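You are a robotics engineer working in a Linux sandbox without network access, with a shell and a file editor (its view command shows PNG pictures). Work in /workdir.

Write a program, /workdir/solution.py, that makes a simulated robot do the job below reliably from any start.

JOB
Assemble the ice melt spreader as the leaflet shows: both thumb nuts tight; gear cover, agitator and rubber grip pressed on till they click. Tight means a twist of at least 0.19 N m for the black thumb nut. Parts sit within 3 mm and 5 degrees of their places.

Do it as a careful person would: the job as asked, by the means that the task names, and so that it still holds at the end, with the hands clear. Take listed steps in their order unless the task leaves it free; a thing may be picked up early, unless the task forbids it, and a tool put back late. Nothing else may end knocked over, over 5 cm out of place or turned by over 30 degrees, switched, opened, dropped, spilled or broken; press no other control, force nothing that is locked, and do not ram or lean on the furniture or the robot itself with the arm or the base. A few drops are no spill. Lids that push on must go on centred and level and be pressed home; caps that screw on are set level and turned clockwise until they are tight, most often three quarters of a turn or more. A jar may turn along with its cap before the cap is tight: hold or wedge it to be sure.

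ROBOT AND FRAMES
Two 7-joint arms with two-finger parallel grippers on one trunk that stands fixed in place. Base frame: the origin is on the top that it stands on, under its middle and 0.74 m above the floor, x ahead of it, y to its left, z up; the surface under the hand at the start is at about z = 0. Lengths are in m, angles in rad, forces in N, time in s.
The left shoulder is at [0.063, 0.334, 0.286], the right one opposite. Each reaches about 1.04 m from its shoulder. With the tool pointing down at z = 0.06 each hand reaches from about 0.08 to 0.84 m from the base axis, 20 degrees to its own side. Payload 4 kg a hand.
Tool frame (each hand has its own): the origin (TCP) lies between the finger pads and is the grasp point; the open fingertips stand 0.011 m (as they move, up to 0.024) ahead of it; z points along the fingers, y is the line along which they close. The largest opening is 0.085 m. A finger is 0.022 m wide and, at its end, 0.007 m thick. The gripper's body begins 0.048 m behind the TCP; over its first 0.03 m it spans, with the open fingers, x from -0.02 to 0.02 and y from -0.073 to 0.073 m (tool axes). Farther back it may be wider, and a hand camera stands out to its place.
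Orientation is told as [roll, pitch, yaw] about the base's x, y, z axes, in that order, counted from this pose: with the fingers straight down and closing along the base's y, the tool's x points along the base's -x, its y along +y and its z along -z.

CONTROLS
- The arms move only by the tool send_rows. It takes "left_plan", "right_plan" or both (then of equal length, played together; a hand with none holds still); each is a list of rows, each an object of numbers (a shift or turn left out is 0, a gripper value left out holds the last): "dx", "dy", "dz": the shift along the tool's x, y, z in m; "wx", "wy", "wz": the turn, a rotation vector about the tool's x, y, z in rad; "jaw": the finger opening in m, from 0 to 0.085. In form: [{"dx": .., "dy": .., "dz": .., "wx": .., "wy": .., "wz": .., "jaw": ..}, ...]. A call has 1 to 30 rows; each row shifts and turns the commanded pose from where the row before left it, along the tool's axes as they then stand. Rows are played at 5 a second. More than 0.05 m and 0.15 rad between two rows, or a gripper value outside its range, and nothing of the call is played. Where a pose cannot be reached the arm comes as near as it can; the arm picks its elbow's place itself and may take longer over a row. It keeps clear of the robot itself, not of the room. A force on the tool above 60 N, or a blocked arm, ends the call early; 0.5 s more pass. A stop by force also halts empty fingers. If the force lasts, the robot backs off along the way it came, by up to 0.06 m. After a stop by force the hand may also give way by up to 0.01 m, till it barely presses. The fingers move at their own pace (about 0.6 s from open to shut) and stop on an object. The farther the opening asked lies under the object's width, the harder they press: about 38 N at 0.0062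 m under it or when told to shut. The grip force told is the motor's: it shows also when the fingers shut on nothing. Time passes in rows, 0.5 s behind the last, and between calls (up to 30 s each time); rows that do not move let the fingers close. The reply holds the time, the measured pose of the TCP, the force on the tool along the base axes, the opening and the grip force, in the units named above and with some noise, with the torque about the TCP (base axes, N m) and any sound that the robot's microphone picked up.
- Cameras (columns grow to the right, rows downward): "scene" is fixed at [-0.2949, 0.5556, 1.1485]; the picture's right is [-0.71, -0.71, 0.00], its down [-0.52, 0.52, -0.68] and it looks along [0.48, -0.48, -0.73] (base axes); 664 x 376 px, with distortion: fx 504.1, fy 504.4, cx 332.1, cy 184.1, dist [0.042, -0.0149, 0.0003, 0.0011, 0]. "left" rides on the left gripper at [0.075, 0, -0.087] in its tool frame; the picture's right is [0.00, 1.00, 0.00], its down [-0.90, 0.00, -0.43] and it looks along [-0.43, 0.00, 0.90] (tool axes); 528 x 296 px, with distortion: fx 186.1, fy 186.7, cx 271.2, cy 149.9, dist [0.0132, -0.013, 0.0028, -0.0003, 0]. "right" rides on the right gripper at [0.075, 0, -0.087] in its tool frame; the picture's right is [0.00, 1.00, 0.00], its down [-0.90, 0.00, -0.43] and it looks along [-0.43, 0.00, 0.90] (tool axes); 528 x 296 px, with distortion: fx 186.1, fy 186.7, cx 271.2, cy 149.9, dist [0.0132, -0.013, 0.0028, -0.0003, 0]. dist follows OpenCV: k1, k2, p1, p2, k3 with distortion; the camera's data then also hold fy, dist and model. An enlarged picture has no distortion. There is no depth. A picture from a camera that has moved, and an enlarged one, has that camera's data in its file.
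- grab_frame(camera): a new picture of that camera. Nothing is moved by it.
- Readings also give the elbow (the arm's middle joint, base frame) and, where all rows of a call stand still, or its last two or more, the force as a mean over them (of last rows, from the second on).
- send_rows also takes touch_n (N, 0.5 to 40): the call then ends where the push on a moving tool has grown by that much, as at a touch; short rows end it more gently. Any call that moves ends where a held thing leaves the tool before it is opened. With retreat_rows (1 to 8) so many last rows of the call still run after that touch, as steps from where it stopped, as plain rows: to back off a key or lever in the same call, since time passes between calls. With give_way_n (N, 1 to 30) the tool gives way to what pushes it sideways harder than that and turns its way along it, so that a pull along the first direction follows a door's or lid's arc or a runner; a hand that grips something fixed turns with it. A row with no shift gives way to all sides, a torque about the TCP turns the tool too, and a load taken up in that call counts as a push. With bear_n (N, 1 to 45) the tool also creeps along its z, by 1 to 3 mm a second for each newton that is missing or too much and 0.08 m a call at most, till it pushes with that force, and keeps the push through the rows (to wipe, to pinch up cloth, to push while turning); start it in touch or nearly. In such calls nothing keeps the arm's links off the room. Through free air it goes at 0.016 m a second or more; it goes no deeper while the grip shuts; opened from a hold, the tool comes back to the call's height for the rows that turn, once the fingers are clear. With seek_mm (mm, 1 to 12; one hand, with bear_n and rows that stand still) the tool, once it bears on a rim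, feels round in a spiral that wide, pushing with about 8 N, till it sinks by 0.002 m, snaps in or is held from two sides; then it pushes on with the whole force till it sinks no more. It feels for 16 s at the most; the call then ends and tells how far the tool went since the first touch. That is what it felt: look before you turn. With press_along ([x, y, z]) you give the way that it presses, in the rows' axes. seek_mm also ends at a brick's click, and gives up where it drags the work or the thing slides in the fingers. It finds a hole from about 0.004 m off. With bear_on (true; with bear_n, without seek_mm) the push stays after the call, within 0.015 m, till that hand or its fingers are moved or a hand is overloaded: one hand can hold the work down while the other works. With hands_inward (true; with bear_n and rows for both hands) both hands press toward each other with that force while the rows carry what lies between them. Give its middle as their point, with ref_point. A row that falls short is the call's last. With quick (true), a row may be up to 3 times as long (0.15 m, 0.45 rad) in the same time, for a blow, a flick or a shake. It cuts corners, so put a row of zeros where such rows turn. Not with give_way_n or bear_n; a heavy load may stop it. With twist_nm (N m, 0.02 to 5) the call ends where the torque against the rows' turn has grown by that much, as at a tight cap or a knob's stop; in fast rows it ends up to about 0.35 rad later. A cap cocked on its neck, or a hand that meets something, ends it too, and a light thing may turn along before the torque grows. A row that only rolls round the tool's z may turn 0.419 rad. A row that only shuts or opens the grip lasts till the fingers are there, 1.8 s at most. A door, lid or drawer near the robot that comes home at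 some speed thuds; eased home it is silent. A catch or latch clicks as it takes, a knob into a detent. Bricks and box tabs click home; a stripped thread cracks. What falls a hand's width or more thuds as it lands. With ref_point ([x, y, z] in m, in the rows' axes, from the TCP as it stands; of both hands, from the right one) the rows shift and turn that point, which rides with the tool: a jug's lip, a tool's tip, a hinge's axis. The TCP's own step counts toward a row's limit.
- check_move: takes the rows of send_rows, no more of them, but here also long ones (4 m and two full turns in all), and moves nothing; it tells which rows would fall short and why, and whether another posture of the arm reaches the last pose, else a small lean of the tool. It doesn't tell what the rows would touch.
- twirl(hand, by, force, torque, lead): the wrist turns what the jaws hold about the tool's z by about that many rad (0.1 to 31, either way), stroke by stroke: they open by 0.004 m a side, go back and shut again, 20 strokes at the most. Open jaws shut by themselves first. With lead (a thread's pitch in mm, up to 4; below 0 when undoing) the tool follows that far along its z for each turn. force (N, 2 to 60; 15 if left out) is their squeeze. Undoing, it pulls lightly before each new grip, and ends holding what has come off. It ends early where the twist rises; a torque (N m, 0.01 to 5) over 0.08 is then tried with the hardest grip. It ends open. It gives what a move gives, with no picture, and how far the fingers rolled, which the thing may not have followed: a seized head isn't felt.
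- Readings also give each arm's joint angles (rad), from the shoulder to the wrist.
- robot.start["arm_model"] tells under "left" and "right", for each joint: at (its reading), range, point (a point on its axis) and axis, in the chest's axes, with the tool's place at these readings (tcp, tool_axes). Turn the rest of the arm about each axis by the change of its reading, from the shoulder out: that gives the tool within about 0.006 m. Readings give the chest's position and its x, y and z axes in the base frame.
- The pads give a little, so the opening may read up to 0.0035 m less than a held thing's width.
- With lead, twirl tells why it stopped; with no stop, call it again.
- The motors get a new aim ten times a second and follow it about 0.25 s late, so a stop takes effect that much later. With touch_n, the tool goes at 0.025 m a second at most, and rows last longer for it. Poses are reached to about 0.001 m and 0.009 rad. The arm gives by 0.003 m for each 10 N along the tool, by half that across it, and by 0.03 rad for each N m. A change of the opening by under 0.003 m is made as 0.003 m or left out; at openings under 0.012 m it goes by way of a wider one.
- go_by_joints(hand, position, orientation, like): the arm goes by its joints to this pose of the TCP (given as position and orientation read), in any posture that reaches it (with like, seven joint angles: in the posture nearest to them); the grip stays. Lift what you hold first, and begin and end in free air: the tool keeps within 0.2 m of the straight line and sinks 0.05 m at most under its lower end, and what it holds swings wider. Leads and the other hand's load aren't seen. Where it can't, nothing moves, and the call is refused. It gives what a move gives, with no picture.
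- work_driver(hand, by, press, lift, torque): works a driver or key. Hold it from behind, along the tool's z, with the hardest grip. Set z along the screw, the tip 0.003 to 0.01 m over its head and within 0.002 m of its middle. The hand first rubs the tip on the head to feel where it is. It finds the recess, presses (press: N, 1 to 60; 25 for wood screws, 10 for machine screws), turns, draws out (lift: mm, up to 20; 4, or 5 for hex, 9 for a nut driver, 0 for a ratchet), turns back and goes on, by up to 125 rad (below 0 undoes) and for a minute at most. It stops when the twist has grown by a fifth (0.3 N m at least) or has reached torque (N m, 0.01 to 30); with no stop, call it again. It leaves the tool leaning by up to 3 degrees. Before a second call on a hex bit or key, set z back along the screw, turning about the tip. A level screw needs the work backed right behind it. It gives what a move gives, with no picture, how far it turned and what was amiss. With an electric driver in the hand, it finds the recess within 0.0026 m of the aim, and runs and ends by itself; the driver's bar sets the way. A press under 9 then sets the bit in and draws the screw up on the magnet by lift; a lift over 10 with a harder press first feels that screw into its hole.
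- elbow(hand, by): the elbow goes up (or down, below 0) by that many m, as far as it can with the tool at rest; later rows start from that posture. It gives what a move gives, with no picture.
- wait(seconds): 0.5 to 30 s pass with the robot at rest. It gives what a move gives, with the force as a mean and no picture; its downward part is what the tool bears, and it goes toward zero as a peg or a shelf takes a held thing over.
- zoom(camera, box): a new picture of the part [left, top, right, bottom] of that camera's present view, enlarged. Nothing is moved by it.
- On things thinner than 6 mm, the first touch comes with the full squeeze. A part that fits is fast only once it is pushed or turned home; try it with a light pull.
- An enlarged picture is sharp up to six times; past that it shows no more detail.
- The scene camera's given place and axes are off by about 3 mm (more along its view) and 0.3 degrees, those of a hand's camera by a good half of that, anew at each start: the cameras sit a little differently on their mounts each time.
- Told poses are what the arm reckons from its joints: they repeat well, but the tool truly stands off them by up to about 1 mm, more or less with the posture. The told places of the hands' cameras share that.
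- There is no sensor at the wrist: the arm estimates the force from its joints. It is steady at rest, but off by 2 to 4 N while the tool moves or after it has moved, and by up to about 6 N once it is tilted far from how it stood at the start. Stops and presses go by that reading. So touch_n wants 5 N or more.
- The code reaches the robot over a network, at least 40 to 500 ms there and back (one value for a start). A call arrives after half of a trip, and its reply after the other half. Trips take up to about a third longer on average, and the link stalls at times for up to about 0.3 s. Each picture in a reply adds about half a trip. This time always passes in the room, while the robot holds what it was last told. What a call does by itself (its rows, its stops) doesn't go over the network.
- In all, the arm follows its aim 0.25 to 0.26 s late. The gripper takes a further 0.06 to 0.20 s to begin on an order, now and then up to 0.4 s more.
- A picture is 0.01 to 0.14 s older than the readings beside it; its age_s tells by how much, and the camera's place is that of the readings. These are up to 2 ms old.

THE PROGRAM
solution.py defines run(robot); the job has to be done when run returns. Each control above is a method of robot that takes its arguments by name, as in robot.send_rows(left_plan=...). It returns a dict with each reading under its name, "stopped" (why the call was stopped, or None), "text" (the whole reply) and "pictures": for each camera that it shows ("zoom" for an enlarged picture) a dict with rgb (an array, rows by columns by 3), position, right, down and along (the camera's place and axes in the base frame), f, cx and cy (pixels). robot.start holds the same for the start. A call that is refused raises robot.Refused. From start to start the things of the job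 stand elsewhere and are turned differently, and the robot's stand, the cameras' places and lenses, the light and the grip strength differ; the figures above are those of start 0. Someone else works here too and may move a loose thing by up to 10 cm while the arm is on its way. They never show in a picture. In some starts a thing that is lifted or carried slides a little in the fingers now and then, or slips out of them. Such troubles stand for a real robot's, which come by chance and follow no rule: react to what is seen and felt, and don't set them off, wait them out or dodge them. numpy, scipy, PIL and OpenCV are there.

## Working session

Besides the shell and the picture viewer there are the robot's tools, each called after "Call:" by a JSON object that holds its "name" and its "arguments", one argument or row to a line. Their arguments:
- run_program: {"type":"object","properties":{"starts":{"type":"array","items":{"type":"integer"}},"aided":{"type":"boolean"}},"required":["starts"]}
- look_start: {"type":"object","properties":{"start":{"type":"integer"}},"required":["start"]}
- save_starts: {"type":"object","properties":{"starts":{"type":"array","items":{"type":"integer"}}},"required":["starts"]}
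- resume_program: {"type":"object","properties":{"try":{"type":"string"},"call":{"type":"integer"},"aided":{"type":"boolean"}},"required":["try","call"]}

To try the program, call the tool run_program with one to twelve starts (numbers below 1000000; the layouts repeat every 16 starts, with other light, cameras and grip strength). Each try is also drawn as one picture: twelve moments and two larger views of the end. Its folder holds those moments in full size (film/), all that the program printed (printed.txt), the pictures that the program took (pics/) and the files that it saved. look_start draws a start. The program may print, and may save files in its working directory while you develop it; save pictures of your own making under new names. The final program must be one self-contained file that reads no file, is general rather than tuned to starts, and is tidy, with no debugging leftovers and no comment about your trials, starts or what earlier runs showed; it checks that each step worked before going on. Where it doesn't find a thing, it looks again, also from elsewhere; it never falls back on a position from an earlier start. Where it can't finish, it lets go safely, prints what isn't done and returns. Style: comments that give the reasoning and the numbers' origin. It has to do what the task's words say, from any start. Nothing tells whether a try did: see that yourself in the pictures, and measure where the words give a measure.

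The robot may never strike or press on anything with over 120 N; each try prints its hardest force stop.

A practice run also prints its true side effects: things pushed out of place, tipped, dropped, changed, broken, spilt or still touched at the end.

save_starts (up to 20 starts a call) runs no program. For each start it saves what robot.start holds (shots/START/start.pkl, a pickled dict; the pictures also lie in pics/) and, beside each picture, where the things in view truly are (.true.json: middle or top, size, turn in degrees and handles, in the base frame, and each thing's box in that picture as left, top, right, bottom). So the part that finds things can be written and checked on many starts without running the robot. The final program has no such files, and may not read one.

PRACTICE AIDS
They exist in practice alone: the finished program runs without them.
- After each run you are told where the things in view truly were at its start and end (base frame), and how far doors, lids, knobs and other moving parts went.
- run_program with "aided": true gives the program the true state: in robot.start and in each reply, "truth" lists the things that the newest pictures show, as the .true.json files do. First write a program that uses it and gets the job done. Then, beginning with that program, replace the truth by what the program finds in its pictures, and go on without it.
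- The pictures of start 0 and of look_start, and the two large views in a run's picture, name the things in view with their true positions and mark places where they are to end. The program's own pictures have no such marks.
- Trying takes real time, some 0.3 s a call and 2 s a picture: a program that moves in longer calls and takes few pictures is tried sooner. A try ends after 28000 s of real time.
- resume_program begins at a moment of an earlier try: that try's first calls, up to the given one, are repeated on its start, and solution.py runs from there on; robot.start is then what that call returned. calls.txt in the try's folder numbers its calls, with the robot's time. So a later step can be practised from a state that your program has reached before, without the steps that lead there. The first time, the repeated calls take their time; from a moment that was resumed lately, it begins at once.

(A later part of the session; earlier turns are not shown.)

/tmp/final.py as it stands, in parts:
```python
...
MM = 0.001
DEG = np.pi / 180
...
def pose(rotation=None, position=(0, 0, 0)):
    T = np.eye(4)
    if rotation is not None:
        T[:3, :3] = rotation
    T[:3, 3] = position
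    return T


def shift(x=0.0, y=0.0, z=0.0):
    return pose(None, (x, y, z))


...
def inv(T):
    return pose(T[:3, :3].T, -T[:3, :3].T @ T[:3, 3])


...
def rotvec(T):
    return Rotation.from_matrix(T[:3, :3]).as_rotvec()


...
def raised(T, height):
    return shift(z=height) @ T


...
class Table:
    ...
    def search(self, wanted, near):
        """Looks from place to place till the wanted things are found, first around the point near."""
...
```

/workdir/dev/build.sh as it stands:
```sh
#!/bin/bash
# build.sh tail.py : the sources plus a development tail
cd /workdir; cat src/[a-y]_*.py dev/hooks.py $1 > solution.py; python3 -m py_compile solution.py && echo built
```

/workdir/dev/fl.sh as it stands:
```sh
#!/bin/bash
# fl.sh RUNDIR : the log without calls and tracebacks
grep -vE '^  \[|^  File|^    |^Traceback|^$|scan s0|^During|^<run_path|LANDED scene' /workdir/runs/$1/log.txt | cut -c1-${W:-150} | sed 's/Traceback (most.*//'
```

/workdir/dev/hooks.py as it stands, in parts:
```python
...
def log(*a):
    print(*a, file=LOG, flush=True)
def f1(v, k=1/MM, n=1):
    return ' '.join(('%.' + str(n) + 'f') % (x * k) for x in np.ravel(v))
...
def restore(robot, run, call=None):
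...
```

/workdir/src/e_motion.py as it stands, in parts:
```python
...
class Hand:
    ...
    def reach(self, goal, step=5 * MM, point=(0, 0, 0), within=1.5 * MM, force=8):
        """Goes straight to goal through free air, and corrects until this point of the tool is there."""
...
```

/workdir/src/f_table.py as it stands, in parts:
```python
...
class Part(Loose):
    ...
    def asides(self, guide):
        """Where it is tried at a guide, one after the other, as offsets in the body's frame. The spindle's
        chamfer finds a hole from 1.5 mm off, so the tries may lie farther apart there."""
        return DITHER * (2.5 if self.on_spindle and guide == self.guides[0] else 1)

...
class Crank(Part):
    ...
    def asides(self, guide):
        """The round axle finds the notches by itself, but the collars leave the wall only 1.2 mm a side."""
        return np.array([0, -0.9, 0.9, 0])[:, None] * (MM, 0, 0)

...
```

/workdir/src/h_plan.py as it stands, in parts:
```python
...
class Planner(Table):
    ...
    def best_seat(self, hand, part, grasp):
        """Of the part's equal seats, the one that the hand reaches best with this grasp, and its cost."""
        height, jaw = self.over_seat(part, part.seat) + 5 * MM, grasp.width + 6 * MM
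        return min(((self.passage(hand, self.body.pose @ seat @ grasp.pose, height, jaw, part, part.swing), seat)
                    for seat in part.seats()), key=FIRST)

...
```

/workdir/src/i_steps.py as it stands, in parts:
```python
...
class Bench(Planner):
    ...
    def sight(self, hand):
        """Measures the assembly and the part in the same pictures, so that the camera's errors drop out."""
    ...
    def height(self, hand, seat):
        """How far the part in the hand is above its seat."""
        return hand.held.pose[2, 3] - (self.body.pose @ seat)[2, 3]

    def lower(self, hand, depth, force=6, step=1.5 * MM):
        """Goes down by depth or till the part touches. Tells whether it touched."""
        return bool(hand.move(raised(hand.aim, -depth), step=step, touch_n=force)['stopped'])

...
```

```bash
cd /workdir && sed -n 258,272p src/i_steps.py; dev/fl.sh 088_start381 | sed -n '/== rubber grip/,/== hopper:/p' | cut -c1-170; cat dev/hooks.py | head -150
```

```text
            else:
                self.pass_guide(hand, part, seat, guide)

    def put_home(self, hand, part, seat):
        """Brings the part down onto its seat, presses or screws it fast, and lets go.
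        Gives the height above the seat at which it was felt to stop."""
        if self.height(hand, seat) > 0.025:
            hand.move(raised(self.body.pose @ seat, 15 * MM) @ inv(hand.hold), step=3 * MM, touch_n=6)
        if not isinstance(part, Nut):
            self.lower(hand, self.height(hand, seat) + 5 * MM)
            self.show(hand, part, seat, 0, 'seat')  # DEV
        for force in (20, 33, 40) if part.clicks else ():
            if not part.clicked:
                self.lower(hand, self.height(hand, seat) + 0.014, force)
                hand.move(hand.tool, still=1)
== rubber grip: right, tilt 24 cost 2.9
n146 rubber grip s0.78 d -1.3 0.0 0.3 r -0.4 -0.0 0.3
  flip lead 0.04 422 -481 14 yaw -84
n147 rubber grip s0.88 d -0.1 -0.1 -0.1 r -0.3 -0.0 -0.0
n148 rubber grip s0.92 d -0.1 -0.0 0.2 r -0.1 -0.0 -0.1
width 25.0 of 28.0
n149 gripped s0.82 d -0.2 -0.4 0.4 r 0.2 -0.6 -0.5
n150 hold s0.73 d -0.5 -0.0 1.2 r 0.5 -1.3 -0.1
n151 body s0.78 d 1.1 0.3 0.3 r 0.1 -0.1 0.2
n152 body s0.74 d 0.1 0.1 0.3 r 0.1 -0.1 -0.1
  83 touch h 81.4 off 0.3 -1.8 rot -0.5 -0.1 -0.1
n153 body s0.75 d 0.2 0.0 0.3 r 0.2 -0.1 0.3
n154 hold s0.81 d -1.2 -0.1 3.5 r 1.0 -3.2 0.3
  seen h 81.1 off 0.5 -3.2 rot -2.2 -0.7 -1.0
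  83 touch h 83.4 off 0.3 0.5 rot 0.3 0.2 -0.1
  83 touch h 83.5 off 0.4 0.2 rot -0.1 -0.1 -0.1
  83 touch h 83.6 off 0.7 2.1 rot -0.1 -0.1 0.1
n155 body s0.77 d -0.4 0.5 0.3 r 0.1 -0.0 -0.2
n156 hold s0.80 d -1.2 -0.2 3.4 r 0.9 -3.1 0.2
  seen h 83.6 off 0.9 1.1 rot 0.1 0.0 0.4
  83 touch h 83.8 off -1.2 0.2 rot 0.1 -0.0 0.4
  83 touch h 83.6 off 0.9 -0.4 rot 0.1 0.0 -0.2
  83 touch h 83.6 off -0.6 1.7 rot -0.1 -0.1 -0.1
n157 body s0.79 d 0.0 -0.2 0.2 r 0.1 -0.1 0.0
n158 hold s0.80 d -1.4 -0.1 3.9 r 1.0 -3.8 0.5
  seen h 83.7 off -0.4 1.5 rot -0.8 -0.5 -0.3
  83 touch h 81.6 off 0.2 -2.8 rot -0.3 -0.3 0.3
  83 touch h 83.8 off 1.4 0.4 rot 0.0 -0.0 -0.2
  83 touch h 83.8 off -1.6 1.2 rot 0.0 -0.0 0.3
n159 body s0.78 d -0.1 0.1 0.3 r 0.1 -0.1 -0.2
n160 hold s0.84 d -1.3 -0.1 3.7 r 0.4 -3.3 0.1
  seen h 83.7 off -1.6 1.0 rot 0.5 0.1 1.2
  83 touch h 83.6 off 0.8 -0.8 rot 0.1 0.2 -0.1
MISHAP the rubber grip does not go on 
n161 hold s0.77 d -0.7 -0.1 1.4 r 0.3 -1.6 -0.2
n162 body s0.76 d -0.2 0.2 0.2 r 0.1 -0.1 -0.1
n163 body s0.75 d -0.0 -0.1 0.4 r 0.1 -0.1 0.0
  83 touch h 81.2 off 0.1 -1.6 rot -0.3 -0.0 0.1
n164 body s0.77 d 0.2 -0.1 0.4 r 0.1 -0.0 0.2
n165 hold s0.81 d -1.2 -0.1 3.1 r 0.3 -3.4 -0.1
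  seen h 81.3 off 0.1 -2.3 rot -2.4 -0.4 -0.3
  83 touch h 83.6 off 0.5 0.1 rot 0.1 0.2 -0.2
  83 touch h 81.3 off -0.1 -2.0 rot -0.0 -0.3 0.2
  83 touch h 83.9 off 0.2 1.2 rot 0.2 -0.0 0.2
n166 body s0.77 d -0.2 0.1 0.6 r 0.1 -0.0 -0.2
n167 hold s0.87 d -1.4 -0.1 4.0 r 0.0 -3.6 -0.0
  seen h 83.4 off 0.6 -0.1 rot 0.1 -0.3 0.5
  83 touch h 83.1 off -0.8 -0.2 rot -0.0 -0.0 -0.1
  83 touch h 83.2 off 1.2 -1.0 rot -0.0 -0.0 -0.1
  83 touch h 83.1 off -0.5 1.7 rot -0.3 -0.0 -0.1
n168 body s0.78 d 0.2 0.1 0.1 r 0.1 -0.0 0.1
n169 hold s0.82 d -1.3 -0.2 3.4 r 0.3 -3.5 -0.1
  seen h 83.9 off -1.1 2.3 rot 0.1 0.5 -0.4
  83 touch h 83.7 off -1.2 -0.6 rot 0.4 0.2 -0.1
  83 touch h 83.7 off 1.7 0.7 rot -0.0 -0.1 0.0
  83 touch h 84.0 off -1.7 1.6 rot -0.2 0.2 0.1
n170 body s0.79 d 0.1 0.3 0.4 r 0.1 -0.1 0.1
n171 hold s0.84 d -1.3 -0.1 3.6 r 0.4 -3.5 0.1
  seen h 83.7 off -1.7 1.3 rot -0.2 0.2 -0.2
  83 free h 80.6 off 0.3 -3.6 rot -0.6 -0.1 -0.3
MISHAP the rubber grip does not go on 
n172 hold s0.87 d -0.8 0.0 2.3 r -0.1 -1.3 0.1
== rubber grip: left, tilt 38 cost 3.3
n173 rubber grip s0.95 d -2.6 -2.6 0.8 r -0.1 -0.1 0.1
  flip lead 0.08 397 -2 15 yaw -45
n174 rubber grip s0.94 d -0.0 0.2 0.5 r -0.1 -0.1 0.0
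n175 rubber grip s0.96 d -0.2 0.3 -0.1 r 0.2 0.2 -0.0
width 25.0 of 28.0
n176 gripped s0.75 d -0.5 0.3 0.3 r -0.5 -0.9 0.7
n177 hold s0.96 d -1.1 0.2 1.4 r -0.3 -2.3 -0.1
n178 body s0.80 d -0.9 -0.6 0.0 r 0.0 -0.0 -0.1
n179 body s0.79 d 0.0 -0.3 0.1 r -0.0 0.0 -0.0
  83 touch h 81.5 off 0.7 -0.5 rot -0.5 -0.2 0.1
n180 body s0.80 d 0.3 -0.0 0.1 r 0.1 0.1 0.2
n181 hold s0.94 d -1.7 -0.0 2.9 r -1.0 -3.8 -2.0
  seen h 81.1 off 0.8 -1.4 rot -2.1 0.2 1.6
  83 free h 81.2 off 0.1 -0.7 rot 0.1 0.2 -0.2
  83 free h 81.2 off 0.2 -0.9 rot 0.1 0.1 -0.2
  83 free h 81.2 off 0.2 -0.6 rot 0.0 0.3 -0.4
n182 body s0.80 d -0.0 0.2 0.3 r 0.1 0.1 0.1
n183 hold s1.00 d -2.4 0.1 3.6 r -1.2 -5.4 -1.6
  seen h 80.9 off 0.8 -1.3 rot -1.0 -1.0 -0.6
  83 free h 81.0 off 0.3 -0.4 rot 0.3 -0.2 0.1
  83 free h 80.4 off 0.9 -1.5 rot 0.1 0.1 -0.2
seat h 66.9 off 0.4 -0.3 rot 0.4 0.1 -0.1
pressed 20 False h 64.8 off -0.2 -0.7 rot 0.3 0.1 -0.3
pressed 33 False h -6.5 off 0.5 -1.2 rot 0.5 0.1 -0.3
pressed 40 False h -6.4 off 0.6 -1.0 rot 0.6 0.1 -0.2
n184 body s0.81 d -1.0 1.3 0.2 r 0.0 0.1 0.8
n185 check s0.96 d -0.7 3.0 1.6 r 1.3 0.7 -0.1
checked -0.8 3.0 1.6 rot 1.2 0.7 -0.1
MISHAP the rubber grip has not clicked 
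== rubber grip: left, tilt 54 cost 2.8
REFUSED 1.49 0.07 -0.12 2.04 1.00 0.48 1.82 -> 1.60 0.62 0.00 2.00 2.14 0.56 0.55 : it found no way there; nothing moved
REFUSED 1.53 0.35 -0.09 2.02 1.57 0.53 1.18 -> 1.60 0.62 0.00 2.00 2.14 0.56 0.55 : it found no way there; nothing moved
REFUSED 1.58 0.49 -0.03 2.01 1.85 0.54 0.86 -> 1.60 0.62 0.00 2.00 2.14 0.56 0.55 : it found no way there; nothing moved
REFUSED 0.75 -0.11 -0.05 1.84 1.06 1.20 0.27 -> 1.60 0.62 0.00 2.00 2.14 0.56 0.55 : it found no way there; nothing moved
REFUSED 1.15 0.26 -0.06 1.92 1.60 0.89 0.41 -> 1.60 0.62 0.00 2.00 2.14 0.56 0.55 : it found no way there; nothing moved
REFUSED 1.35 0.44 -0.06 1.96 1.86 0.74 0.50 -> 1.60 0.62 0.00 2.00 2.14 0.56 0.55 : it found no way there; nothing moved
REFUSED 1.35 0.44 -0.06 1.96 1.86 0.74 0.50 -> 1.60 0.62 0.00 2.00 2.14 0.56 0.55 : it found no way there; nothing moved
REFUSED 1.45 0.53 -0.07 1.98 1.99 0.66 0.54 -> 1.60 0.62 0.00 2.00 2.14 0.56 0.55 : it found no way there; nothing moved
REFUSED 1.54 0.58 -0.02 1.99 2.06 0.61 0.55 -> 1.60 0.62 0.00 2.00 2.14 0.56 0.55 : it found no way there; nothing moved
STUCK start 34.5 goal -2.8 spots 9 1.54 0.58 -0.02 1.99 2.06 0.61 0.55 | 1.60 0.62 0.00 2.00 2.14 0.56 0.55 | 1.53 -0.85 0.01 1.70 -0.01 1.85 0.04
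MISHAP the left arm finds no free way 
== rubber grip: left, tilt 54 cost 3.6
REFUSED 1.61 0.12 -0.04 2.18 1.59 0.59 1.02 -> 1.60 0.62 0.00 2.00 2.14 0.56 0.55 : it found no way there; nothing moved
REFUSED 1.59 0.38 -0.05 2.09 1.87 0.60 0.78 -> 1.60 0.62 0.00 2.00 2.14 0.56 0.55 : it found no way there; nothing moved
REFUSED 1.59 0.50 -0.03 2.05 2.01 0.59 0.65 -> 1.60 0.62 0.00 2.00 2.14 0.56 0.55 : it found no way there; nothing moved
REFUSED 0.74 -0.11 -0.06 1.85 1.06 1.20 0.28 -> 1.60 0.62 0.00 2.00 2.14 0.56 0.55 : it found no way there; nothing moved
REFUSED 1.15 0.26 -0.06 1.92 1.61 0.89 0.41 -> 1.60 0.62 0.00 2.00 2.14 0.56 0.55 : it found no way there; nothing moved
REFUSED 1.35 0.45 -0.06 1.96 1.87 0.75 0.48 -> 1.60 0.62 0.00 2.00 2.14 0.56 0.55 : it found no way there; nothing moved
REFUSED 1.35 0.45 -0.07 1.96 1.88 0.74 0.48 -> 1.60 0.62 0.00 2.00 2.14 0.56 0.55 : it found no way there; nothing moved
REFUSED 1.45 0.54 -0.07 1.98 2.00 0.68 0.53 -> 1.60 0.62 0.00 2.00 2.14 0.56 0.55 : it found no way there; nothing moved
REFUSED 1.54 0.58 -0.03 1.99 2.07 0.61 0.53 -> 1.60 0.62 0.00 2.00 2.14 0.56 0.55 : it found no way there; nothing moved
REFUSED 1.53 0.58 -0.03 1.99 2.07 0.61 0.53 -> 1.60 0.62 0.00 2.00 2.14 0.56 0.55 : it found no way there; nothing moved
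REFUSED 1.59 0.60 0.02 1.99 2.10 0.57 0.53 -> 1.60 0.62 0.00 2.00 2.14 0.56 0.55 : it found no way there; nothing moved
REFUSED 1.60 0.62 0.01 2.00 2.13 0.57 0.53 -> 1.60 0.62 0.00 2.00 2.14 0.56 0.55 : it found no way there; nothing moved
STUCK start 4.5 goal -2.8 spots 1 1.60 0.62 0.01 2.00 2.13 0.57 0.53 | 1.60 0.62 0.00 2.00 2.14 0.56 0.55 | -0.01 -0.55 0.01 0.59 -0.04 0.41 0.02
MISHAP the left arm finds no free way 
== rubber grip: left, tilt 54 cost 5.2
REFUSED 1.68 0.19 -0.01 2.23 1.71 0.54 0.96 -> 1.60 0.62 0.00 2.00 2.14 0.56 0.55 : it found no way there; nothing moved
REFUSED 1.63 0.41 -0.02 2.11 1.92 0.56 0.76 -> 1.60 0.62 0.00 2.00 2.14 0.56 0.55 : it found no way there; nothing moved
REFUSED 1.60 0.52 -0.04 2.05 2.02 0.58 0.67 -> 1.60 0.62 0.00 2.00 2.14 0.56 0.55 : it found no way there; nothing moved
STUCK start 12.1 goal -2.8 spots 1 1.60 0.52 -0.04 2.05 2.02 0.58 0.67 | 1.60 0.62 0.00 2.00 2.14 0.56 0.55 | 0.19 -0.05 -0.06 1.95 -0.01 1.24 0.01
MISHAP the left arm finds no free way 
== rubber grip: right, tilt 64 cost 5.6
n186 rubber grip s0.90 d 0.4 0.3 0.3 r -0.1 -0.1 -0.1
n187 rubber grip s0.93 d 0.7 -0.6 -0.3 r -0.0 -0.2 -0.3
n188 rubber grip s0.96 d 0.0 0.0 -0.0 r -0.3 -0.1 0.1
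width 30.1 of 28.0
n189 gripped s0.83 d -0.8 0.0 1.4 r 0.0 -1.1 0.0
seat h 1.7 off 0.9 0.6 rot -0.2 -0.3 -0.5
pressed 20 True h 0.4 off 0.9 0.8 rot -0.4 -0.4 -0.6
n190 body s0.81 d 0.5 0.6 0.4 r 0.0 -0.0 -0.2
n191 check s0.96 d -0.6 1.8 0.5 r 0.4 0.2 0.0
checked -0.7 1.7 0.5 rot 0.4 0.2 0.0
== hopper: right, tilt 0 cost 0.3


import pickle, os, time, traceback
LOG = open('log.txt', 'w')
STATE = dict(calls=0, pics=0, truth={}, notes=0)
def say(*a):
    print(*a, file=LOG, flush=True)
def log(*a):
    print(*a, file=LOG, flush=True)
def f1(v, k=1/MM, n=1):
    return ' '.join(('%.' + str(n) + 'f') % (x * k) for x in np.ravel(v))
def trace(hand, control, arguments, reply):
    STATE['calls'] += 1; snapshot()
    if (control in ('zoom', 'grab_frame') or control == 'wait' and arguments['seconds'] == 0.5) and len(reply.get('heard', '')) == 0: return
    if control in ('zoom', 'grab_frame'): return print(f"  [{STATE['calls']}] picture heard {reply['heard']}", file=LOG, flush=True)
    opts = {k: (np.round(v, 2).tolist() if isinstance(v, list) else v) for k, v in arguments.items() if not k.endswith('_plan') and k not in ('position', 'orientation', 'like', 'hand')}
    extra = {k: v for k, v in reply.items() if not k.startswith(('left_', 'right_', 'chest', 'left joints', 'right joints', 'stopped')) and k not in ('t', 'text', 'pictures', 'truth', 'stopped')}
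    print(f"  [{STATE['calls']}] t{reply['t']:.0f} {hand.name[0]} {control} {opts or ''} p {f1(hand.tool[:3,3])} F {f1(hand.force,1,0)} Tz {reply[hand.name+'_torque'][2]:.2f} w {hand.width/MM:.1f} {str(reply['stopped'] or '').split('; the commanded')[0].replace('the force on the tool changed by as much as was asked', 'TOUCH')} {extra or ''}", file=LOG, flush=True)
def keep(view, picture):
    STATE['pics'] += 1
    view.number = STATE['pics']
def note(label, share, T, before, views, shape, others, point=(0, 0, 0), axes=np.eye(4)):
    STATE['notes'] += 1
    d = (apply(T, point) - apply(before, point)) @ axes[:3, :3]; r = rotvec(T @ inv(before)) @ axes[:3, :3]
    print(f"n{STATE['notes']} {label} s{share:.2f} d {f1(d)} r {f1(r, 1/DEG)}", file=LOG, flush=True)
    vs = [dict(rgb=cv2.imencode('.png', v.rgb)[1], pose=v.pose, f=v.f, centre=v.centre, screens=[(pack(s), t) for s, t in v.screens]) for v in views]
    pickle.dump(dict(label=label, T=T, before=before, views=vs, shape=pack(shape), others=[(pack(s), t) for s, t in others], axes=axes), open(f"n{STATE['notes']}.pkl", 'wb'))
def pack(s):
    if isinstance(s, Group): return [(pack(m), T) for m, T, _ in s.members]
    return {k: v for k, v in s.__dict__.items() if 'tags' not in k}
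def truth_pose(t):
    x, y, z = t['centre']; yaw = t['yaw'] * DEG; n = t['name']
    if n == 'spreader body': return upright(x, y, yaw) @ shift(.026)
    if n == 'gear cover': return upright(x, y, yaw) @ shift(-.0075)
    if n == 'gear spindle': return upright(x, y, yaw, .005)
    if n == 'rubber grip': return upright(x, y, yaw, .0145) @ turn(y=90 * DEG) @ shift(0, 0, -.045)
    if n == 'gear crank': return upright(x, y, yaw, z) @ turn(y=(90 - t['tilt']) * DEG) @ shift(-.0115, 0, -.046)
    if n == 'spreader leaflet': return upright(x, y, yaw + 90 * DEG)
    return upright(x, y, yaw)
def seed(bench, truth):
    truth = list(truth)
    for thing in bench.room.things:
        for t in truth:
            if t['name'] == thing.name and thing.pose is None:
                thing.pose = truth_pose(t); thing.lost = False; truth.remove(t); break
    L = bench.leaflet.pose
    if L is not None:
        bench.room.wall = L @ shift(.12)
def load_truth(robot):
    """the layouts repeat, so the saved starts tell where things are"""
    import json, glob
    n = int(STATE.get('layout', -1))
    if 'truth' in robot.start: STATE['truth0'] = list(robot.start['truth'])
    else: return
    body = [t for t in STATE['truth0'] if t['name'] == 'spreader leaflet'][0]
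    for f in glob.glob('/workdir/shots/*/pics/*.true.json'):
        ts = json.load(open(f))['things']
        if any(t['name'] == body['name'] and t['centre'] == body['centre'] for t in ts): STATE['truth0'] += ts
def against(thing, T):
    """error against the start truth, if there is any"""
    ts = [t for t in STATE.get('truth0', []) if t['name'] == thing.name]
    if not ts: return f1(thing.centre(T), n=0) + ' yaw %.0f' % (heading(T) / DEG)
    G = min(map(truth_pose, ts), key=lambda G: norm(thing.centre(G) - thing.centre(T)))
    r = rotvec(T @ inv(G)); p = getattr(thing, 'period', 2 * np.pi)
    a = wrap(r[2], p) if p else (np.arccos(np.clip(T[:3, 2] @ G[:3, 2], -1, 1)))
    return 'err ' + f1(thing.centre(T) - thing.centre(G), n=0) + ' yaw %.0f' % (a / DEG)
def stuck(h, wanted):
    load = h.held and (h.held, h.hold)
    say('STUCK start %.1f goal %.1f' % tuple(h.clearance(q, h.width, load=load) / MM for q in (h.q, wanted[0])), 'spots', len(h.other.retreats([q for q in wanted if q is not None])), f1(h.q, 1, 2), '|', f1(wanted[0], 1, 2), '|', f1(h.other.q, 1, 2))
def snapshot():
    b = STATE.get('bench')
    if b is None: return
    if 'states' not in STATE:
        STATE['states'] = open('states.pkl', 'wb'); pickle.dump({k: v for k, v in b.robot.start.items()}, STATE['states'])
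    s = dict(call=STATE['calls'], wall=b.room.wall, things=[(t.pose, getattr(t, 'fitted', None), t.margin) for t in b.room.things],
             hands=[(h.mount, h.held and b.parts.index(h.held), h.hold) for h in b.hands],
             more=dict(busy=b.hands.index(b.busy), pushed=b.body.placed, lost=[getattr(t, 'lost', None) for t in b.room.things], clicked=[p.clicked for p in b.parts],
                       hands=[(h.first_hold, h.grasp and tuple(h.grasp), h.jaw) for h in b.hands]))
    pickle.dump(s, STATE['states']); STATE['states'].flush()
class Shim:
    def __init__(self, robot, start): self._r, self.start = robot, start
    def __getattr__(self, k): return getattr(self._r, k)
def restore(robot, run, call=None):
    if call is None:    # the last call that had ended by now
        import re
        call = max(int(m[1]) for m in re.finditer(r'\[(\d+)\] t(\d+) ', open(f'/workdir/runs/{run}/log.txt').read()) if int(m[2]) <= round(robot.start['t']))
    f = open(f'/workdir/runs/{run}/states.pkl', 'rb'); start = pickle.load(f); last = None
    while True:
        try: s = pickle.load(f)
        except EOFError: break
        last = s
        if s['call'] > call: break
    b = Bench(Shim(robot, start)); b.room.wall = last['wall']
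    for t, (T, fitted, margin) in zip(b.room.things, last['things']):
        t.pose, t.margin, t.lost = T, margin, T is None
        if isinstance(t, Part): t.fitted = fitted
    r = robot.wait(seconds=0.5)
    for h, (mount, held, hold) in zip(b.hands, last['hands']):
        h.note(r); h.calibrated = True; h.mount, h.held, h.hold, h.aim, h.jaw = mount, None if held is None else b.parts[held], hold, h.tool, h.width
        if h.held: h.first_hold, h.grasp, h.jaw, b.busy = hold, Grasp(inv(hold), h.held.width, 0, True), max(h.width - 0.009, 0), h; h.note(r)
    m = last.get('more')
    if m:
        b.busy, b.body.placed = b.hands[m['busy']], True
        for t, lost in zip(b.room.things, m['lost']): t.lost = lost
        for p, c in zip(b.parts, m['clicked']): p.clicked = c
        for h, (fh, g, jaw) in zip(b.hands, m['hands']): h.first_hold, h.grasp, h.jaw = fh, g and Grasp(*g), jaw
    else:
        for p in b.parts: p.clicked = p.clicks and p.fitted is not None
    if b.parts[1].fitted is not None: b.parts[0].set_shape(spindle_shape(faces=()))
    STATE['calls'] = call + 1; STATE['bench'] = b
    return b
def aim_camera(hand, point, azimuth, elevation, distance, roll=0.0):
    """tool pose whose camera looks at point"""
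    d = -np.array([np.cos(azimuth) * np.cos(elevation), np.sin(azimuth) * np.cos(elevation), np.sin(elevation)])
    out = []
    for up in (1, -1):
        x = unit(np.cross(d, UP)) * up; y = np.cross(d, x)
        C = pose(np.c_[x, y, d], np.array(point) - d * distance) @ turn(x=roll)
        out.append(C @ inv(hand.mount))
    return out
def side_views(b, hand, point, azimuths, elevation, distance, border, shape, T, label='side'):
    views = []
    for a in azimuths:
        for G in [G for r in (0, 0.3, -0.3) for G in aim_camera(hand, point, a * DEG, elevation * DEG, distance, r)]:
            q = hand.arm.solve(G, 0.15)
            if q is None or hand.clearance(q, hand.width) < 0.015: continue
            try: hand.travel(G)
            except Trouble as e: continue
            views.append(hand.look(point, border)); break
    note(label, 0, T, T, views, shape, ())
    say(label, len(views), 'views')
def brief(r):
    return {k: v for k, v in r.items() if not k.startswith(('left_', 'right_', 'chest')) and k not in ('text', 'pictures', 'truth')}
def dropped(hand, part, reply):
    b = STATE.get('bench')
    say('DROPPED', part.name, 'at', f1(part.centre(), n=0), 'from body', f1(apply(inv(b.body.pose), part.centre()), n=0), [f.name for f in traceback.extract_stack()[-7:-2]])
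    for c in ('scene', hand.name):
        hand.robot.wait(seconds=1); STATE['calls'] += 2
        for t in hand.robot.grab_frame(camera=c).get('truth', []):
            if t['name'] == part.name: say('  LANDED', c, f1(t['centre'], n=0), 'tilt', t.get('tilt'), 'yaw', t['yaw'])
```

```bash
cd /workdir && grep -n "dip\b" src/*.py | head; grep -n "^DITHER" -B2 -A3 src/*.py; for d in runs/088_* runs/084_* runs/083_*; do n=$(basename $d); echo "$n: $(dev/fl.sh $n | sed -n '/== rubber grip/,/== hopper:/p' | grep -E '^  83|^seat|^pressed|MISHAP' | sed -E 's/ off.*//; s/  83 //; s/touch h /t/; s/free h /f/; s/seat h /S/; s/pressed ([0-9]+) (True|False) h /P\1\2:/; s/MISHAP.*/M/' | tr '\n' ' ')"; done
```

```text
src/f_table.py:117:    dip = 4.5 * MM      # how far it is lowered past a guide before it counts as through
src/f_table.py:336:    dip = 8 * MM        # its collars meet the gearbox's wall first, and its axle the notches 3 mm lower
src/i_steps.py:212:            self.lower(hand, 2.5 * MM + part.dip, force=6 + 2 * (attempt > 1), step=0.8 * MM)
src/i_steps.py:214:            through = guide - part.dip + 2 * MM
src/f_table.py-6-HOVER = 0.09        # the hand's height over a grasp when it takes its first close look
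src/f_table.py-7-# A spiral of offsets that covers a circle of 1.2 mm evenly; the middle is tried twice, with a look between.
src/f_table.py:8:DITHER = np.array([turn(z=2.4 * i)[:3, 0] * 0.4 * MM * np.sqrt(max(i - 1, 0)) for i in range(11)])
src/f_table.py-9-
src/f_table.py-10-
src/f_table.py-11-# The tool's pose in the part's frame, the width between the fingers, how poor a choice it is, and
088_start372: f78.8 S36.6 P20True:0.3 
088_start373: t87.8 f79.7 S78.1 P20True:-1.8 
088_start374: t82.2 f81.8 f82.0 f80.8 S50.9 P20False:-0.6 P33True:-2.1 
088_start375: t80.4 S53.8 P20True:0.3 
088_start376: t81.5 S27.0 P20True:-1.3 
088_start377: t80.4 S12.5 P20True:1.1 
088_start378: f81.4 t80.0 S55.3 P20True:1.1 
088_start379: t81.5 f79.6 S56.6 P20True:-0.8 
088_start380: t83.8 t80.4 S62.8 P20False:48.7 P33True:0.5 
088_start381: t81.4 t83.4 t83.5 t83.6 t83.8 t83.6 t83.6 t81.6 t83.8 t83.8 t83.6 M t81.2 t83.6 t81.3 t83.9 t83.1 t83.2 t83.1 t83.7 t83.7 t84.0 f80.6 M t81.5 f81.2 f81.2 f81.2 f81.0 f80.4 S66.9 P20False:64.8 P33False:-6.5 P40False:-6.4 M M M M S1.7 P20True:0.4 
088_start382: t81.3 t81.3 t80.8 f79.3 S3.9 P20True:0.9 
088_start383: t80.7 t80.6 f80.5 S20.9 P20True:0.3 
084_start360: t81.3 t85.2 t85.5 t85.3 t81.4 t81.5 t81.5 f81.0 t81.1 f81.1 t81.4 M t81.4 t81.2 t81.3 t81.5 t81.3 t81.4 f79.4 S69.8 P20True:-1.9 
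084_start361: t81.6 t81.6 t81.8 t80.3 S68.9 P20False:2.4 P33True:1.0 
084_start362: f80.7 t81.0 f79.6 S1.8 P20True:0.9 
084_start363: f81.3 t79.9 S79.2 P20True:-0.9 
084_start364: M M t83.6 t83.3 t83.6 t83.2 t83.1 t83.4 f80.5 t83.6 t80.7 t81.1 t83.4 M t81.7 t81.0 t83.6 t80.6 S66.4 P20False:61.4 P33True:-0.6 
084_start365: 
084_start366: t81.0 t80.9 t80.8 f80.6 S48.9 P20True:0.8 
084_start367: f79.5 S1.8 P20True:0.6 
084_start368: t81.7 t81.0 f79.5 S38.8 P20True:1.0 
084_start369: t81.1 f81.0 f80.5 f78.5 S59.0 P20False:54.3 P33True:0.4 
084_start370: M f79.2 S-0.1 P20True:-1.0 
084_start371: M t81.3 f81.1 f80.9 f81.1 f79.4 S60.8 P20False:57.5 P33True:0.3 
083_start348: t83.4 t83.5 t83.3 f80.9 S58.9 P20True:-0.5 
083_start349: t81.1 t83.5 t83.4 t83.6 f81.1 f80.6 f80.0 S57.5 P20True:-0.4 
083_start350: t86.2 t81.7 t82.0 t81.3 f77.7 S2.0 P20True:0.8 
083_start351: t81.7 t82.4 t83.7 t82.5 f78.4 S1.8 P20True:0.6 
083_start352: f80.7 S46.0 P20True:0.7 
083_start353: f80.4 S48.3 P20False:1.5 P33True:0.6 
083_start354: f79.8 S0.7 P20True:-0.4 
083_start355: t82.1 t82.0 f81.7 f81.8 f78.6 S2.4 P20True:1.8 
083_start356: f79.1 S1.6 P20True:1.2 
083_start357: t81.7 f77.5 S64.8 P20True:0.6 
083_start358: f81.6 f80.7 f80.6 f79.9 S79.6 P20True:-2.0 
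083_start359: t80.6 t81.2 t81.1 t81.2 f79.1 S16.8 P20False:2.0 P33True:0.5 
```

```bash
cd /workdir && cat > dev/tail12.py <<'EOF'


def run(robot):
    import glob
    t = round(robot.start['t'])
    for name, call in (('088_start381', 614), ('084_start364', 681), ('084_start360', 606)):
        import re
        m = re.search(r'\[%d\] t(\d+) ' % call, open(f'/workdir/runs/{name}/log.txt').read())
        if m and abs(int(m[1]) - t) < 3: break
    b = restore(robot, name, call)
    hand = b.busy; part = hand.held
    seat = b.best_seat(hand, part, hand.grasp)[1]
    guide = part.guides[0]
    def show(label):
        G = b.goal(part, seat, guide); B = b.body.pose[:3, :3]
        print(f'{label} h {b.height(hand, seat) / MM:.1f} off {f1(((part.pose - G)[:3, 3] @ B)[:2])} rot {f1(rotvec(part.pose @ inv(G)) @ B, 1 / DEG)} F {f1(hand.force, 1, 0)} w {hand.width / MM:.1f}')
    print(name, 'tool y', f1(hand.tool[:3, 1] @ b.body.pose[:3, :3], 1, 2), 'z', f1(hand.tool[:3, 2] @ b.body.pose[:3, :3], 1, 2))
    for attempt, aside in enumerate(part.asides(guide)):
        goal = shift(*b.body.pose[:3, :3] @ aside) @ b.goal(part, seat, guide)
        hand.reach(raised(goal, 2.5 * MM) @ inv(hand.hold), step=3 * MM, point=hand.hold[:3, 3], within=0.4 * MM)
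        touched = b.lower(hand, 2.5 * MM + part.dip, force=6, step=0.8 * MM)
        show(f'{attempt} {touched}')
        if b.height(hand, seat) < guide - 0.7 * MM:
            touched = b.lower(hand, 14 * MM, force=12, step=0.8 * MM)
            show(f'  hard {touched}')
            b.sight(hand); show('  seen')
            if b.height(hand, seat) < guide - 5 * MM: break
EOF
for x in "088_start381 614" "084_start364 681" "084_start360 606"; do set -- $x; grep -E "^\s+\[($(($2-1))|$2|$(($2+1)))\]" runs/$1/log.txt | cut -c1-150; done; dev/build.sh dev/tail12.py
```

```text
  [614] t1330 r send_rows {'touch_n': 8} p 185.2 -287.2 175.2 F 1 -0 -1 Tz -0.34 w 25.0  
  [615] t1332 r send_rows {'touch_n': 6} p 185.6 -288.3 170.8 F -1 -1 2 Tz -0.27 w 25.0 stopped in row 9 (right hand): TOUCH 
  [681] t1494 r send_rows {'touch_n': 8} p 236.3 -205.3 174.7 F 1 -3 1 Tz 0.03 w 25.2  
  [682] t1496 r send_rows {'touch_n': 6} p 236.3 -205.6 172.5 F 2 -3 1 Tz 0.07 w 25.2 stopped in row 6 (right hand): TOUCH 
  [606] t1319 r send_rows {'touch_n': 8} p 368.7 -203.9 182.5 F 2 -1 -2 Tz 0.53 w 24.9  
  [607] t1322 r send_rows {'touch_n': 6} p 368.6 -203.8 177.9 F 3 0 0 Tz 0.64 w 24.9 stopped in row 9 (right hand): TOUCH 
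built
```

Call:
{"name": "resume_program", "arguments": {
  "try": "088_start381",
  "call": 614
}}

```text
start 381: the program ran to its end; ended at 1396 s after 41 calls; force stops 0; side effects: spread grip is still touched; picture: runs/089_start381/film.png
truly, at the start (base frame, m): spreader body middle [0.265, -0.3, 0.061], turned 3.0 degrees; gear spindle middle [0.543, -0.023, 0.064], turned -121.0 degrees; gear crank middle [0.189, -0.394, 0.025], turned 179.0 degrees; spinner disc middle [0.254, 0.085, 0.011], turned 139.0 degrees; hopper deck middle [0.409, 0.108, 0.009], turned 175.0 degrees; flow disc middle [0.371, -0.019, 0.01], turned -125.0 degrees; hopper middle [0.576, -0.663, 0.04], turned -145.0 degrees; lump sieve middle [0.28, -0.572, 0.012], turned -119.0 degrees; gear cover middle [0.35, -0.119, 0.018], turned 40.0 degrees; black thumb nut middle [0.21, -0.035, 0.008], turned -33.0 degrees; black thumb nut middle [0.444, -0.147, 0.008], turned 119.0 degrees; agitator middle [0.492, -0.208, 0.009], turned 102.0 degrees; rubber grip middle [0.423, -0.482, 0.015], turned -84.0 degrees; crank rest middle [0.51, -0.447, 0.027], turned -90.0 degrees; spindle holder middle [0.543, -0.023, 0.008], turned -121.0 degrees; spreader leaflet middle [0.671, -0.313, 0.133], turned -86.0 degrees
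truly, at the end (base frame, m): spreader body middle [0.267, -0.299, 0.061], turned 0.0 degrees; gear spindle middle [0.293, -0.299, 0.084], turned -145.0 degrees; gear crank middle [0.353, -0.299, 0.038], turned 1.0 degrees; spinner disc middle [0.293, -0.299, 0.097], turned 11.0 degrees; hopper deck middle [0.293, -0.299, 0.118], turned 0.0 degrees; flow disc middle [0.293, -0.3, 0.123], turned 179.0 degrees; hopper middle [0.576, -0.663, 0.04], turned -145.0 degrees; lump sieve middle [0.28, -0.572, 0.012], turned -119.0 degrees; gear cover middle [0.3, -0.299, 0.068], turned 0.0 degrees; black thumb nut middle [0.241, -0.339, 0.121], turned -144.0 degrees; black thumb nut middle [0.345, -0.259, 0.121], turned 54.0 degrees; agitator middle [0.293, -0.299, 0.142], turned 179.0 degrees; rubber grip middle [0.189, -0.302, 0.14], turned 105.0 degrees; crank rest middle [0.51, -0.447, 0.027], turned -90.0 degrees
088_start381 tool y 0.97 0.26 0.01 z 0.24 -0.86 -0.45
0 True h 81.5 off 0.1 -1.2 rot -0.2 -0.0 -0.1 F 0 1 0 w 25.0
  hard True h 81.4 off -0.4 -1.0 rot -0.4 0.0 -0.0 F 2 0 -0 w 29.1
  seen h 81.1 off 0.3 -3.2 rot -1.8 -0.7 0.4 F 2 -2 -1 w 30.1
1 True h 83.4 off -0.1 0.7 rot 0.1 0.3 -0.1 F -1 -0 0 w 30.1
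2 True h 83.0 off 0.6 -1.0 rot -0.3 0.0 -0.3 F -1 -0 -1 w 30.1
3 True h 83.2 off 0.3 0.3 rot 0.3 -0.1 0.2 F -1 -1 0 w 30.1
4 True h 83.3 off -1.0 -0.0 rot -0.4 -0.0 -0.2 F 0 1 0 w 30.1
5 True h 82.8 off 1.4 -1.2 rot 0.2 -0.1 -0.3 F -1 -2 -2 w 30.1
6 True h 83.4 off -0.9 1.5 rot 0.2 -0.2 0.4 F -0 1 1 w 30.1
7 True h 80.0 off 0.0 -3.2 rot -0.4 0.1 -0.3 F 1 -0 2 w 30.1
  hard False h 67.3 off -0.1 -2.8 rot -0.4 0.1 -0.2 F 2 1 6 w 30.1
  seen h 66.8 off 0.8 -4.7 rot -0.6 -0.3 1.1 F 1 0 5 w 30.1
```

Call:
{"name": "resume_program", "arguments": {
  "try": "084_start364",
  "call": 681
}}

```text
start 364: the program ran to its end; ended at 1554 s after 37 calls; force stops 0; side effects: spread grip is still touched; picture: runs/090_start364/film.png
truly, at the start (base frame, m): spreader body middle [0.262, -0.124, 0.061], turned 66.0 degrees; gear spindle middle [0.166, 0.037, 0.064], turned -53.0 degrees; gear crank middle [0.296, -0.457, 0.025], turned -139.0 degrees; spinner disc middle [0.061, 0.172, 0.011], turned 125.0 degrees; hopper deck middle [0.237, 0.298, 0.009], turned -156.0 degrees; flow disc middle [0.407, -0.193, 0.01], turned -153.0 degrees; hopper middle [0.695, -0.384, 0.04], turned -156.0 degrees; lump sieve middle [0.525, -0.469, 0.012], turned -64.0 degrees; gear cover middle [0.098, -0.09, 0.018], turned 134.0 degrees; black thumb nut middle [0.171, -0.347, 0.008], turned -178.0 degrees; black thumb nut middle [0.404, -0.039, 0.008], turned 116.0 degrees; agitator middle [0.283, -0.282, 0.009], turned -91.0 degrees; rubber grip middle [0.461, -0.349, 0.015], turned -118.0 degrees; spreader leaflet middle [0.523, 0.06, 0.133], turned -44.0 degrees; crank rest middle [0.535, -0.168, 0.027], turned -45.0 degrees
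truly, at the end (base frame, m): spreader body middle [0.262, -0.123, 0.061], turned 64.0 degrees; gear crank middle [0.3, -0.047, 0.038], turned 64.0 degrees; spinner disc middle [0.274, -0.1, 0.097], turned -26.0 degrees; hopper deck middle [0.274, -0.1, 0.118], turned -116.0 degrees; flow disc middle [0.274, -0.1, 0.123], turned -114.0 degrees; hopper middle [0.695, -0.384, 0.04], turned -156.0 degrees; lump sieve middle [0.525, -0.469, 0.012], turned -64.0 degrees; gear cover middle [0.276, -0.094, 0.068], turned 64.0 degrees; black thumb nut middle [0.26, -0.036, 0.121], turned 160.0 degrees; black thumb nut middle [0.287, -0.164, 0.121], turned 27.0 degrees; agitator middle [0.274, -0.1, 0.142], turned -116.0 degrees; rubber grip middle [0.228, -0.192, 0.14], turned -56.0 degrees; spindle holder middle [0.165, 0.037, 0.008], turned -53.0 degrees; crank rest middle [0.535, -0.168, 0.027], turned -45.0 degrees; spreader leaflet middle [0.523, 0.06, 0.133], turned -44.0 degrees
084_start364 tool y -0.87 0.50 0.01 z 0.44 0.77 -0.46
0 True h 83.6 off 0.1 0.0 rot -0.1 -0.1 0.2 F 2 -2 1 w 25.2
1 True h 83.5 off -0.1 -0.1 rot -0.0 -0.1 0.2 F 2 -3 1 w 25.2
2 True h 83.7 off -0.6 -0.6 rot -0.0 0.4 -0.2 F 3 -3 1 w 25.2
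3 True h 83.5 off -0.2 0.4 rot 0.3 -0.1 -0.1 F 2 -2 2 w 25.2
4 True h 83.9 off -1.4 -0.5 rot 0.0 0.3 0.3 F 1 -3 2 w 25.2
5 True h 83.4 off 1.1 -0.6 rot -0.1 -0.4 -0.2 F 2 -3 1 w 25.2
6 True h 83.7 off -0.7 1.2 rot 0.0 0.3 -0.1 F 1 -4 1 w 25.2
7 True h 83.7 off -0.5 -1.6 rot -0.2 -0.2 0.3 F 1 -3 1 w 25.2
8 True h 80.8 off 1.8 2.6 rot 0.4 0.1 -0.2 F 1 -2 2 w 25.2
  hard False h 67.2 off 2.1 2.5 rot 0.4 0.2 0.1 F -0 -4 4 w 30.0
  seen h 66.7 off 1.9 2.6 rot 0.4 0.4 0.4 F -0 -4 3 w 30.0
```

Call:
{"name": "resume_program", "arguments": {
  "try": "084_start360",
  "call": 606
}}

```text
start 360: the program ran to its end; ended at 1335 s after 11 calls; force stops 0; side effects: spread grip is still touched; picture: runs/091_start360/film.png
truly, at the start (base frame, m): spreader body middle [0.4, -0.126, 0.061], turned 60.0 degrees; gear spindle middle [0.259, 0.079, 0.064], turned -11.0 degrees; gear crank middle [0.652, -0.151, 0.038], turned -42.0 degrees; spinner disc middle [0.214, -0.038, 0.011], turned 120.0 degrees; hopper deck middle [0.228, 0.262, 0.009], turned -122.0 degrees; flow disc middle [0.189, -0.16, 0.01], turned -36.0 degrees; hopper middle [0.53, -0.308, 0.04], turned 169.0 degrees; lump sieve middle [0.237, -0.413, 0.012], turned 33.0 degrees; gear cover middle [0.211, -0.259, 0.018], turned -144.0 degrees; black thumb nut middle [0.169, 0.046, 0.008], turned 26.0 degrees; black thumb nut middle [0.347, 0.039, 0.008], turned -102.0 degrees; agitator middle [0.477, -0.429, 0.009], turned -39.0 degrees; rubber grip middle [0.793, -0.18, 0.015], turned -105.0 degrees; spreader leaflet middle [0.53, 0.138, 0.133], turned -45.0 degrees; spindle holder middle [0.259, 0.079, 0.008], turned -11.0 degrees; crank rest middle [0.642, -0.142, 0.027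], turned -42.0 degrees
truly, at the end (base frame, m): spreader body middle [0.4, -0.124, 0.061], turned 60.0 degrees; gear spindle middle [0.413, -0.101, 0.084], turned -30.0 degrees; gear crank middle [0.442, -0.049, 0.038], turned 61.0 degrees; spinner disc middle [0.414, -0.101, 0.097], turned -30.0 degrees; hopper deck middle [0.413, -0.102, 0.118], turned 60.0 degrees; flow disc middle [0.414, -0.101, 0.123], turned 61.0 degrees; hopper middle [0.53, -0.308, 0.04], turned 169.0 degrees; lump sieve middle [0.237, -0.413, 0.012], turned 33.0 degrees; gear cover middle [0.417, -0.095, 0.068], turned 60.0 degrees; black thumb nut middle [0.404, -0.036, 0.121], turned 94.0 degrees; black thumb nut middle [0.422, -0.166, 0.121], turned -93.0 degrees; agitator middle [0.414, -0.101, 0.142], turned 60.0 degrees; rubber grip middle [0.362, -0.192, 0.14], turned -59.0 degrees; crank rest middle [0.642, -0.142, 0.027], turned -42.0 degrees; spindle holder middle [0.259, 0.079, 0.008], turned -11.0 degrees; spreader leaflet middle [0.53, 0.138, 0.133], turned -45.0 degrees
084_start360 tool y -0.86 0.51 0.00 z 0.36 0.61 -0.71
0 True h 81.2 off -0.2 0.5 rot -0.2 0.0 0.3 F 1 -0 0 w 24.9
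  hard False h 67.4 off 0.1 1.0 rot -0.1 -0.0 0.4 F 2 -1 -0 w 30.0
  seen h 65.4 off 3.0 4.8 rot 4.1 -2.7 -0.5 F 2 -1 -1 w 30.0
```

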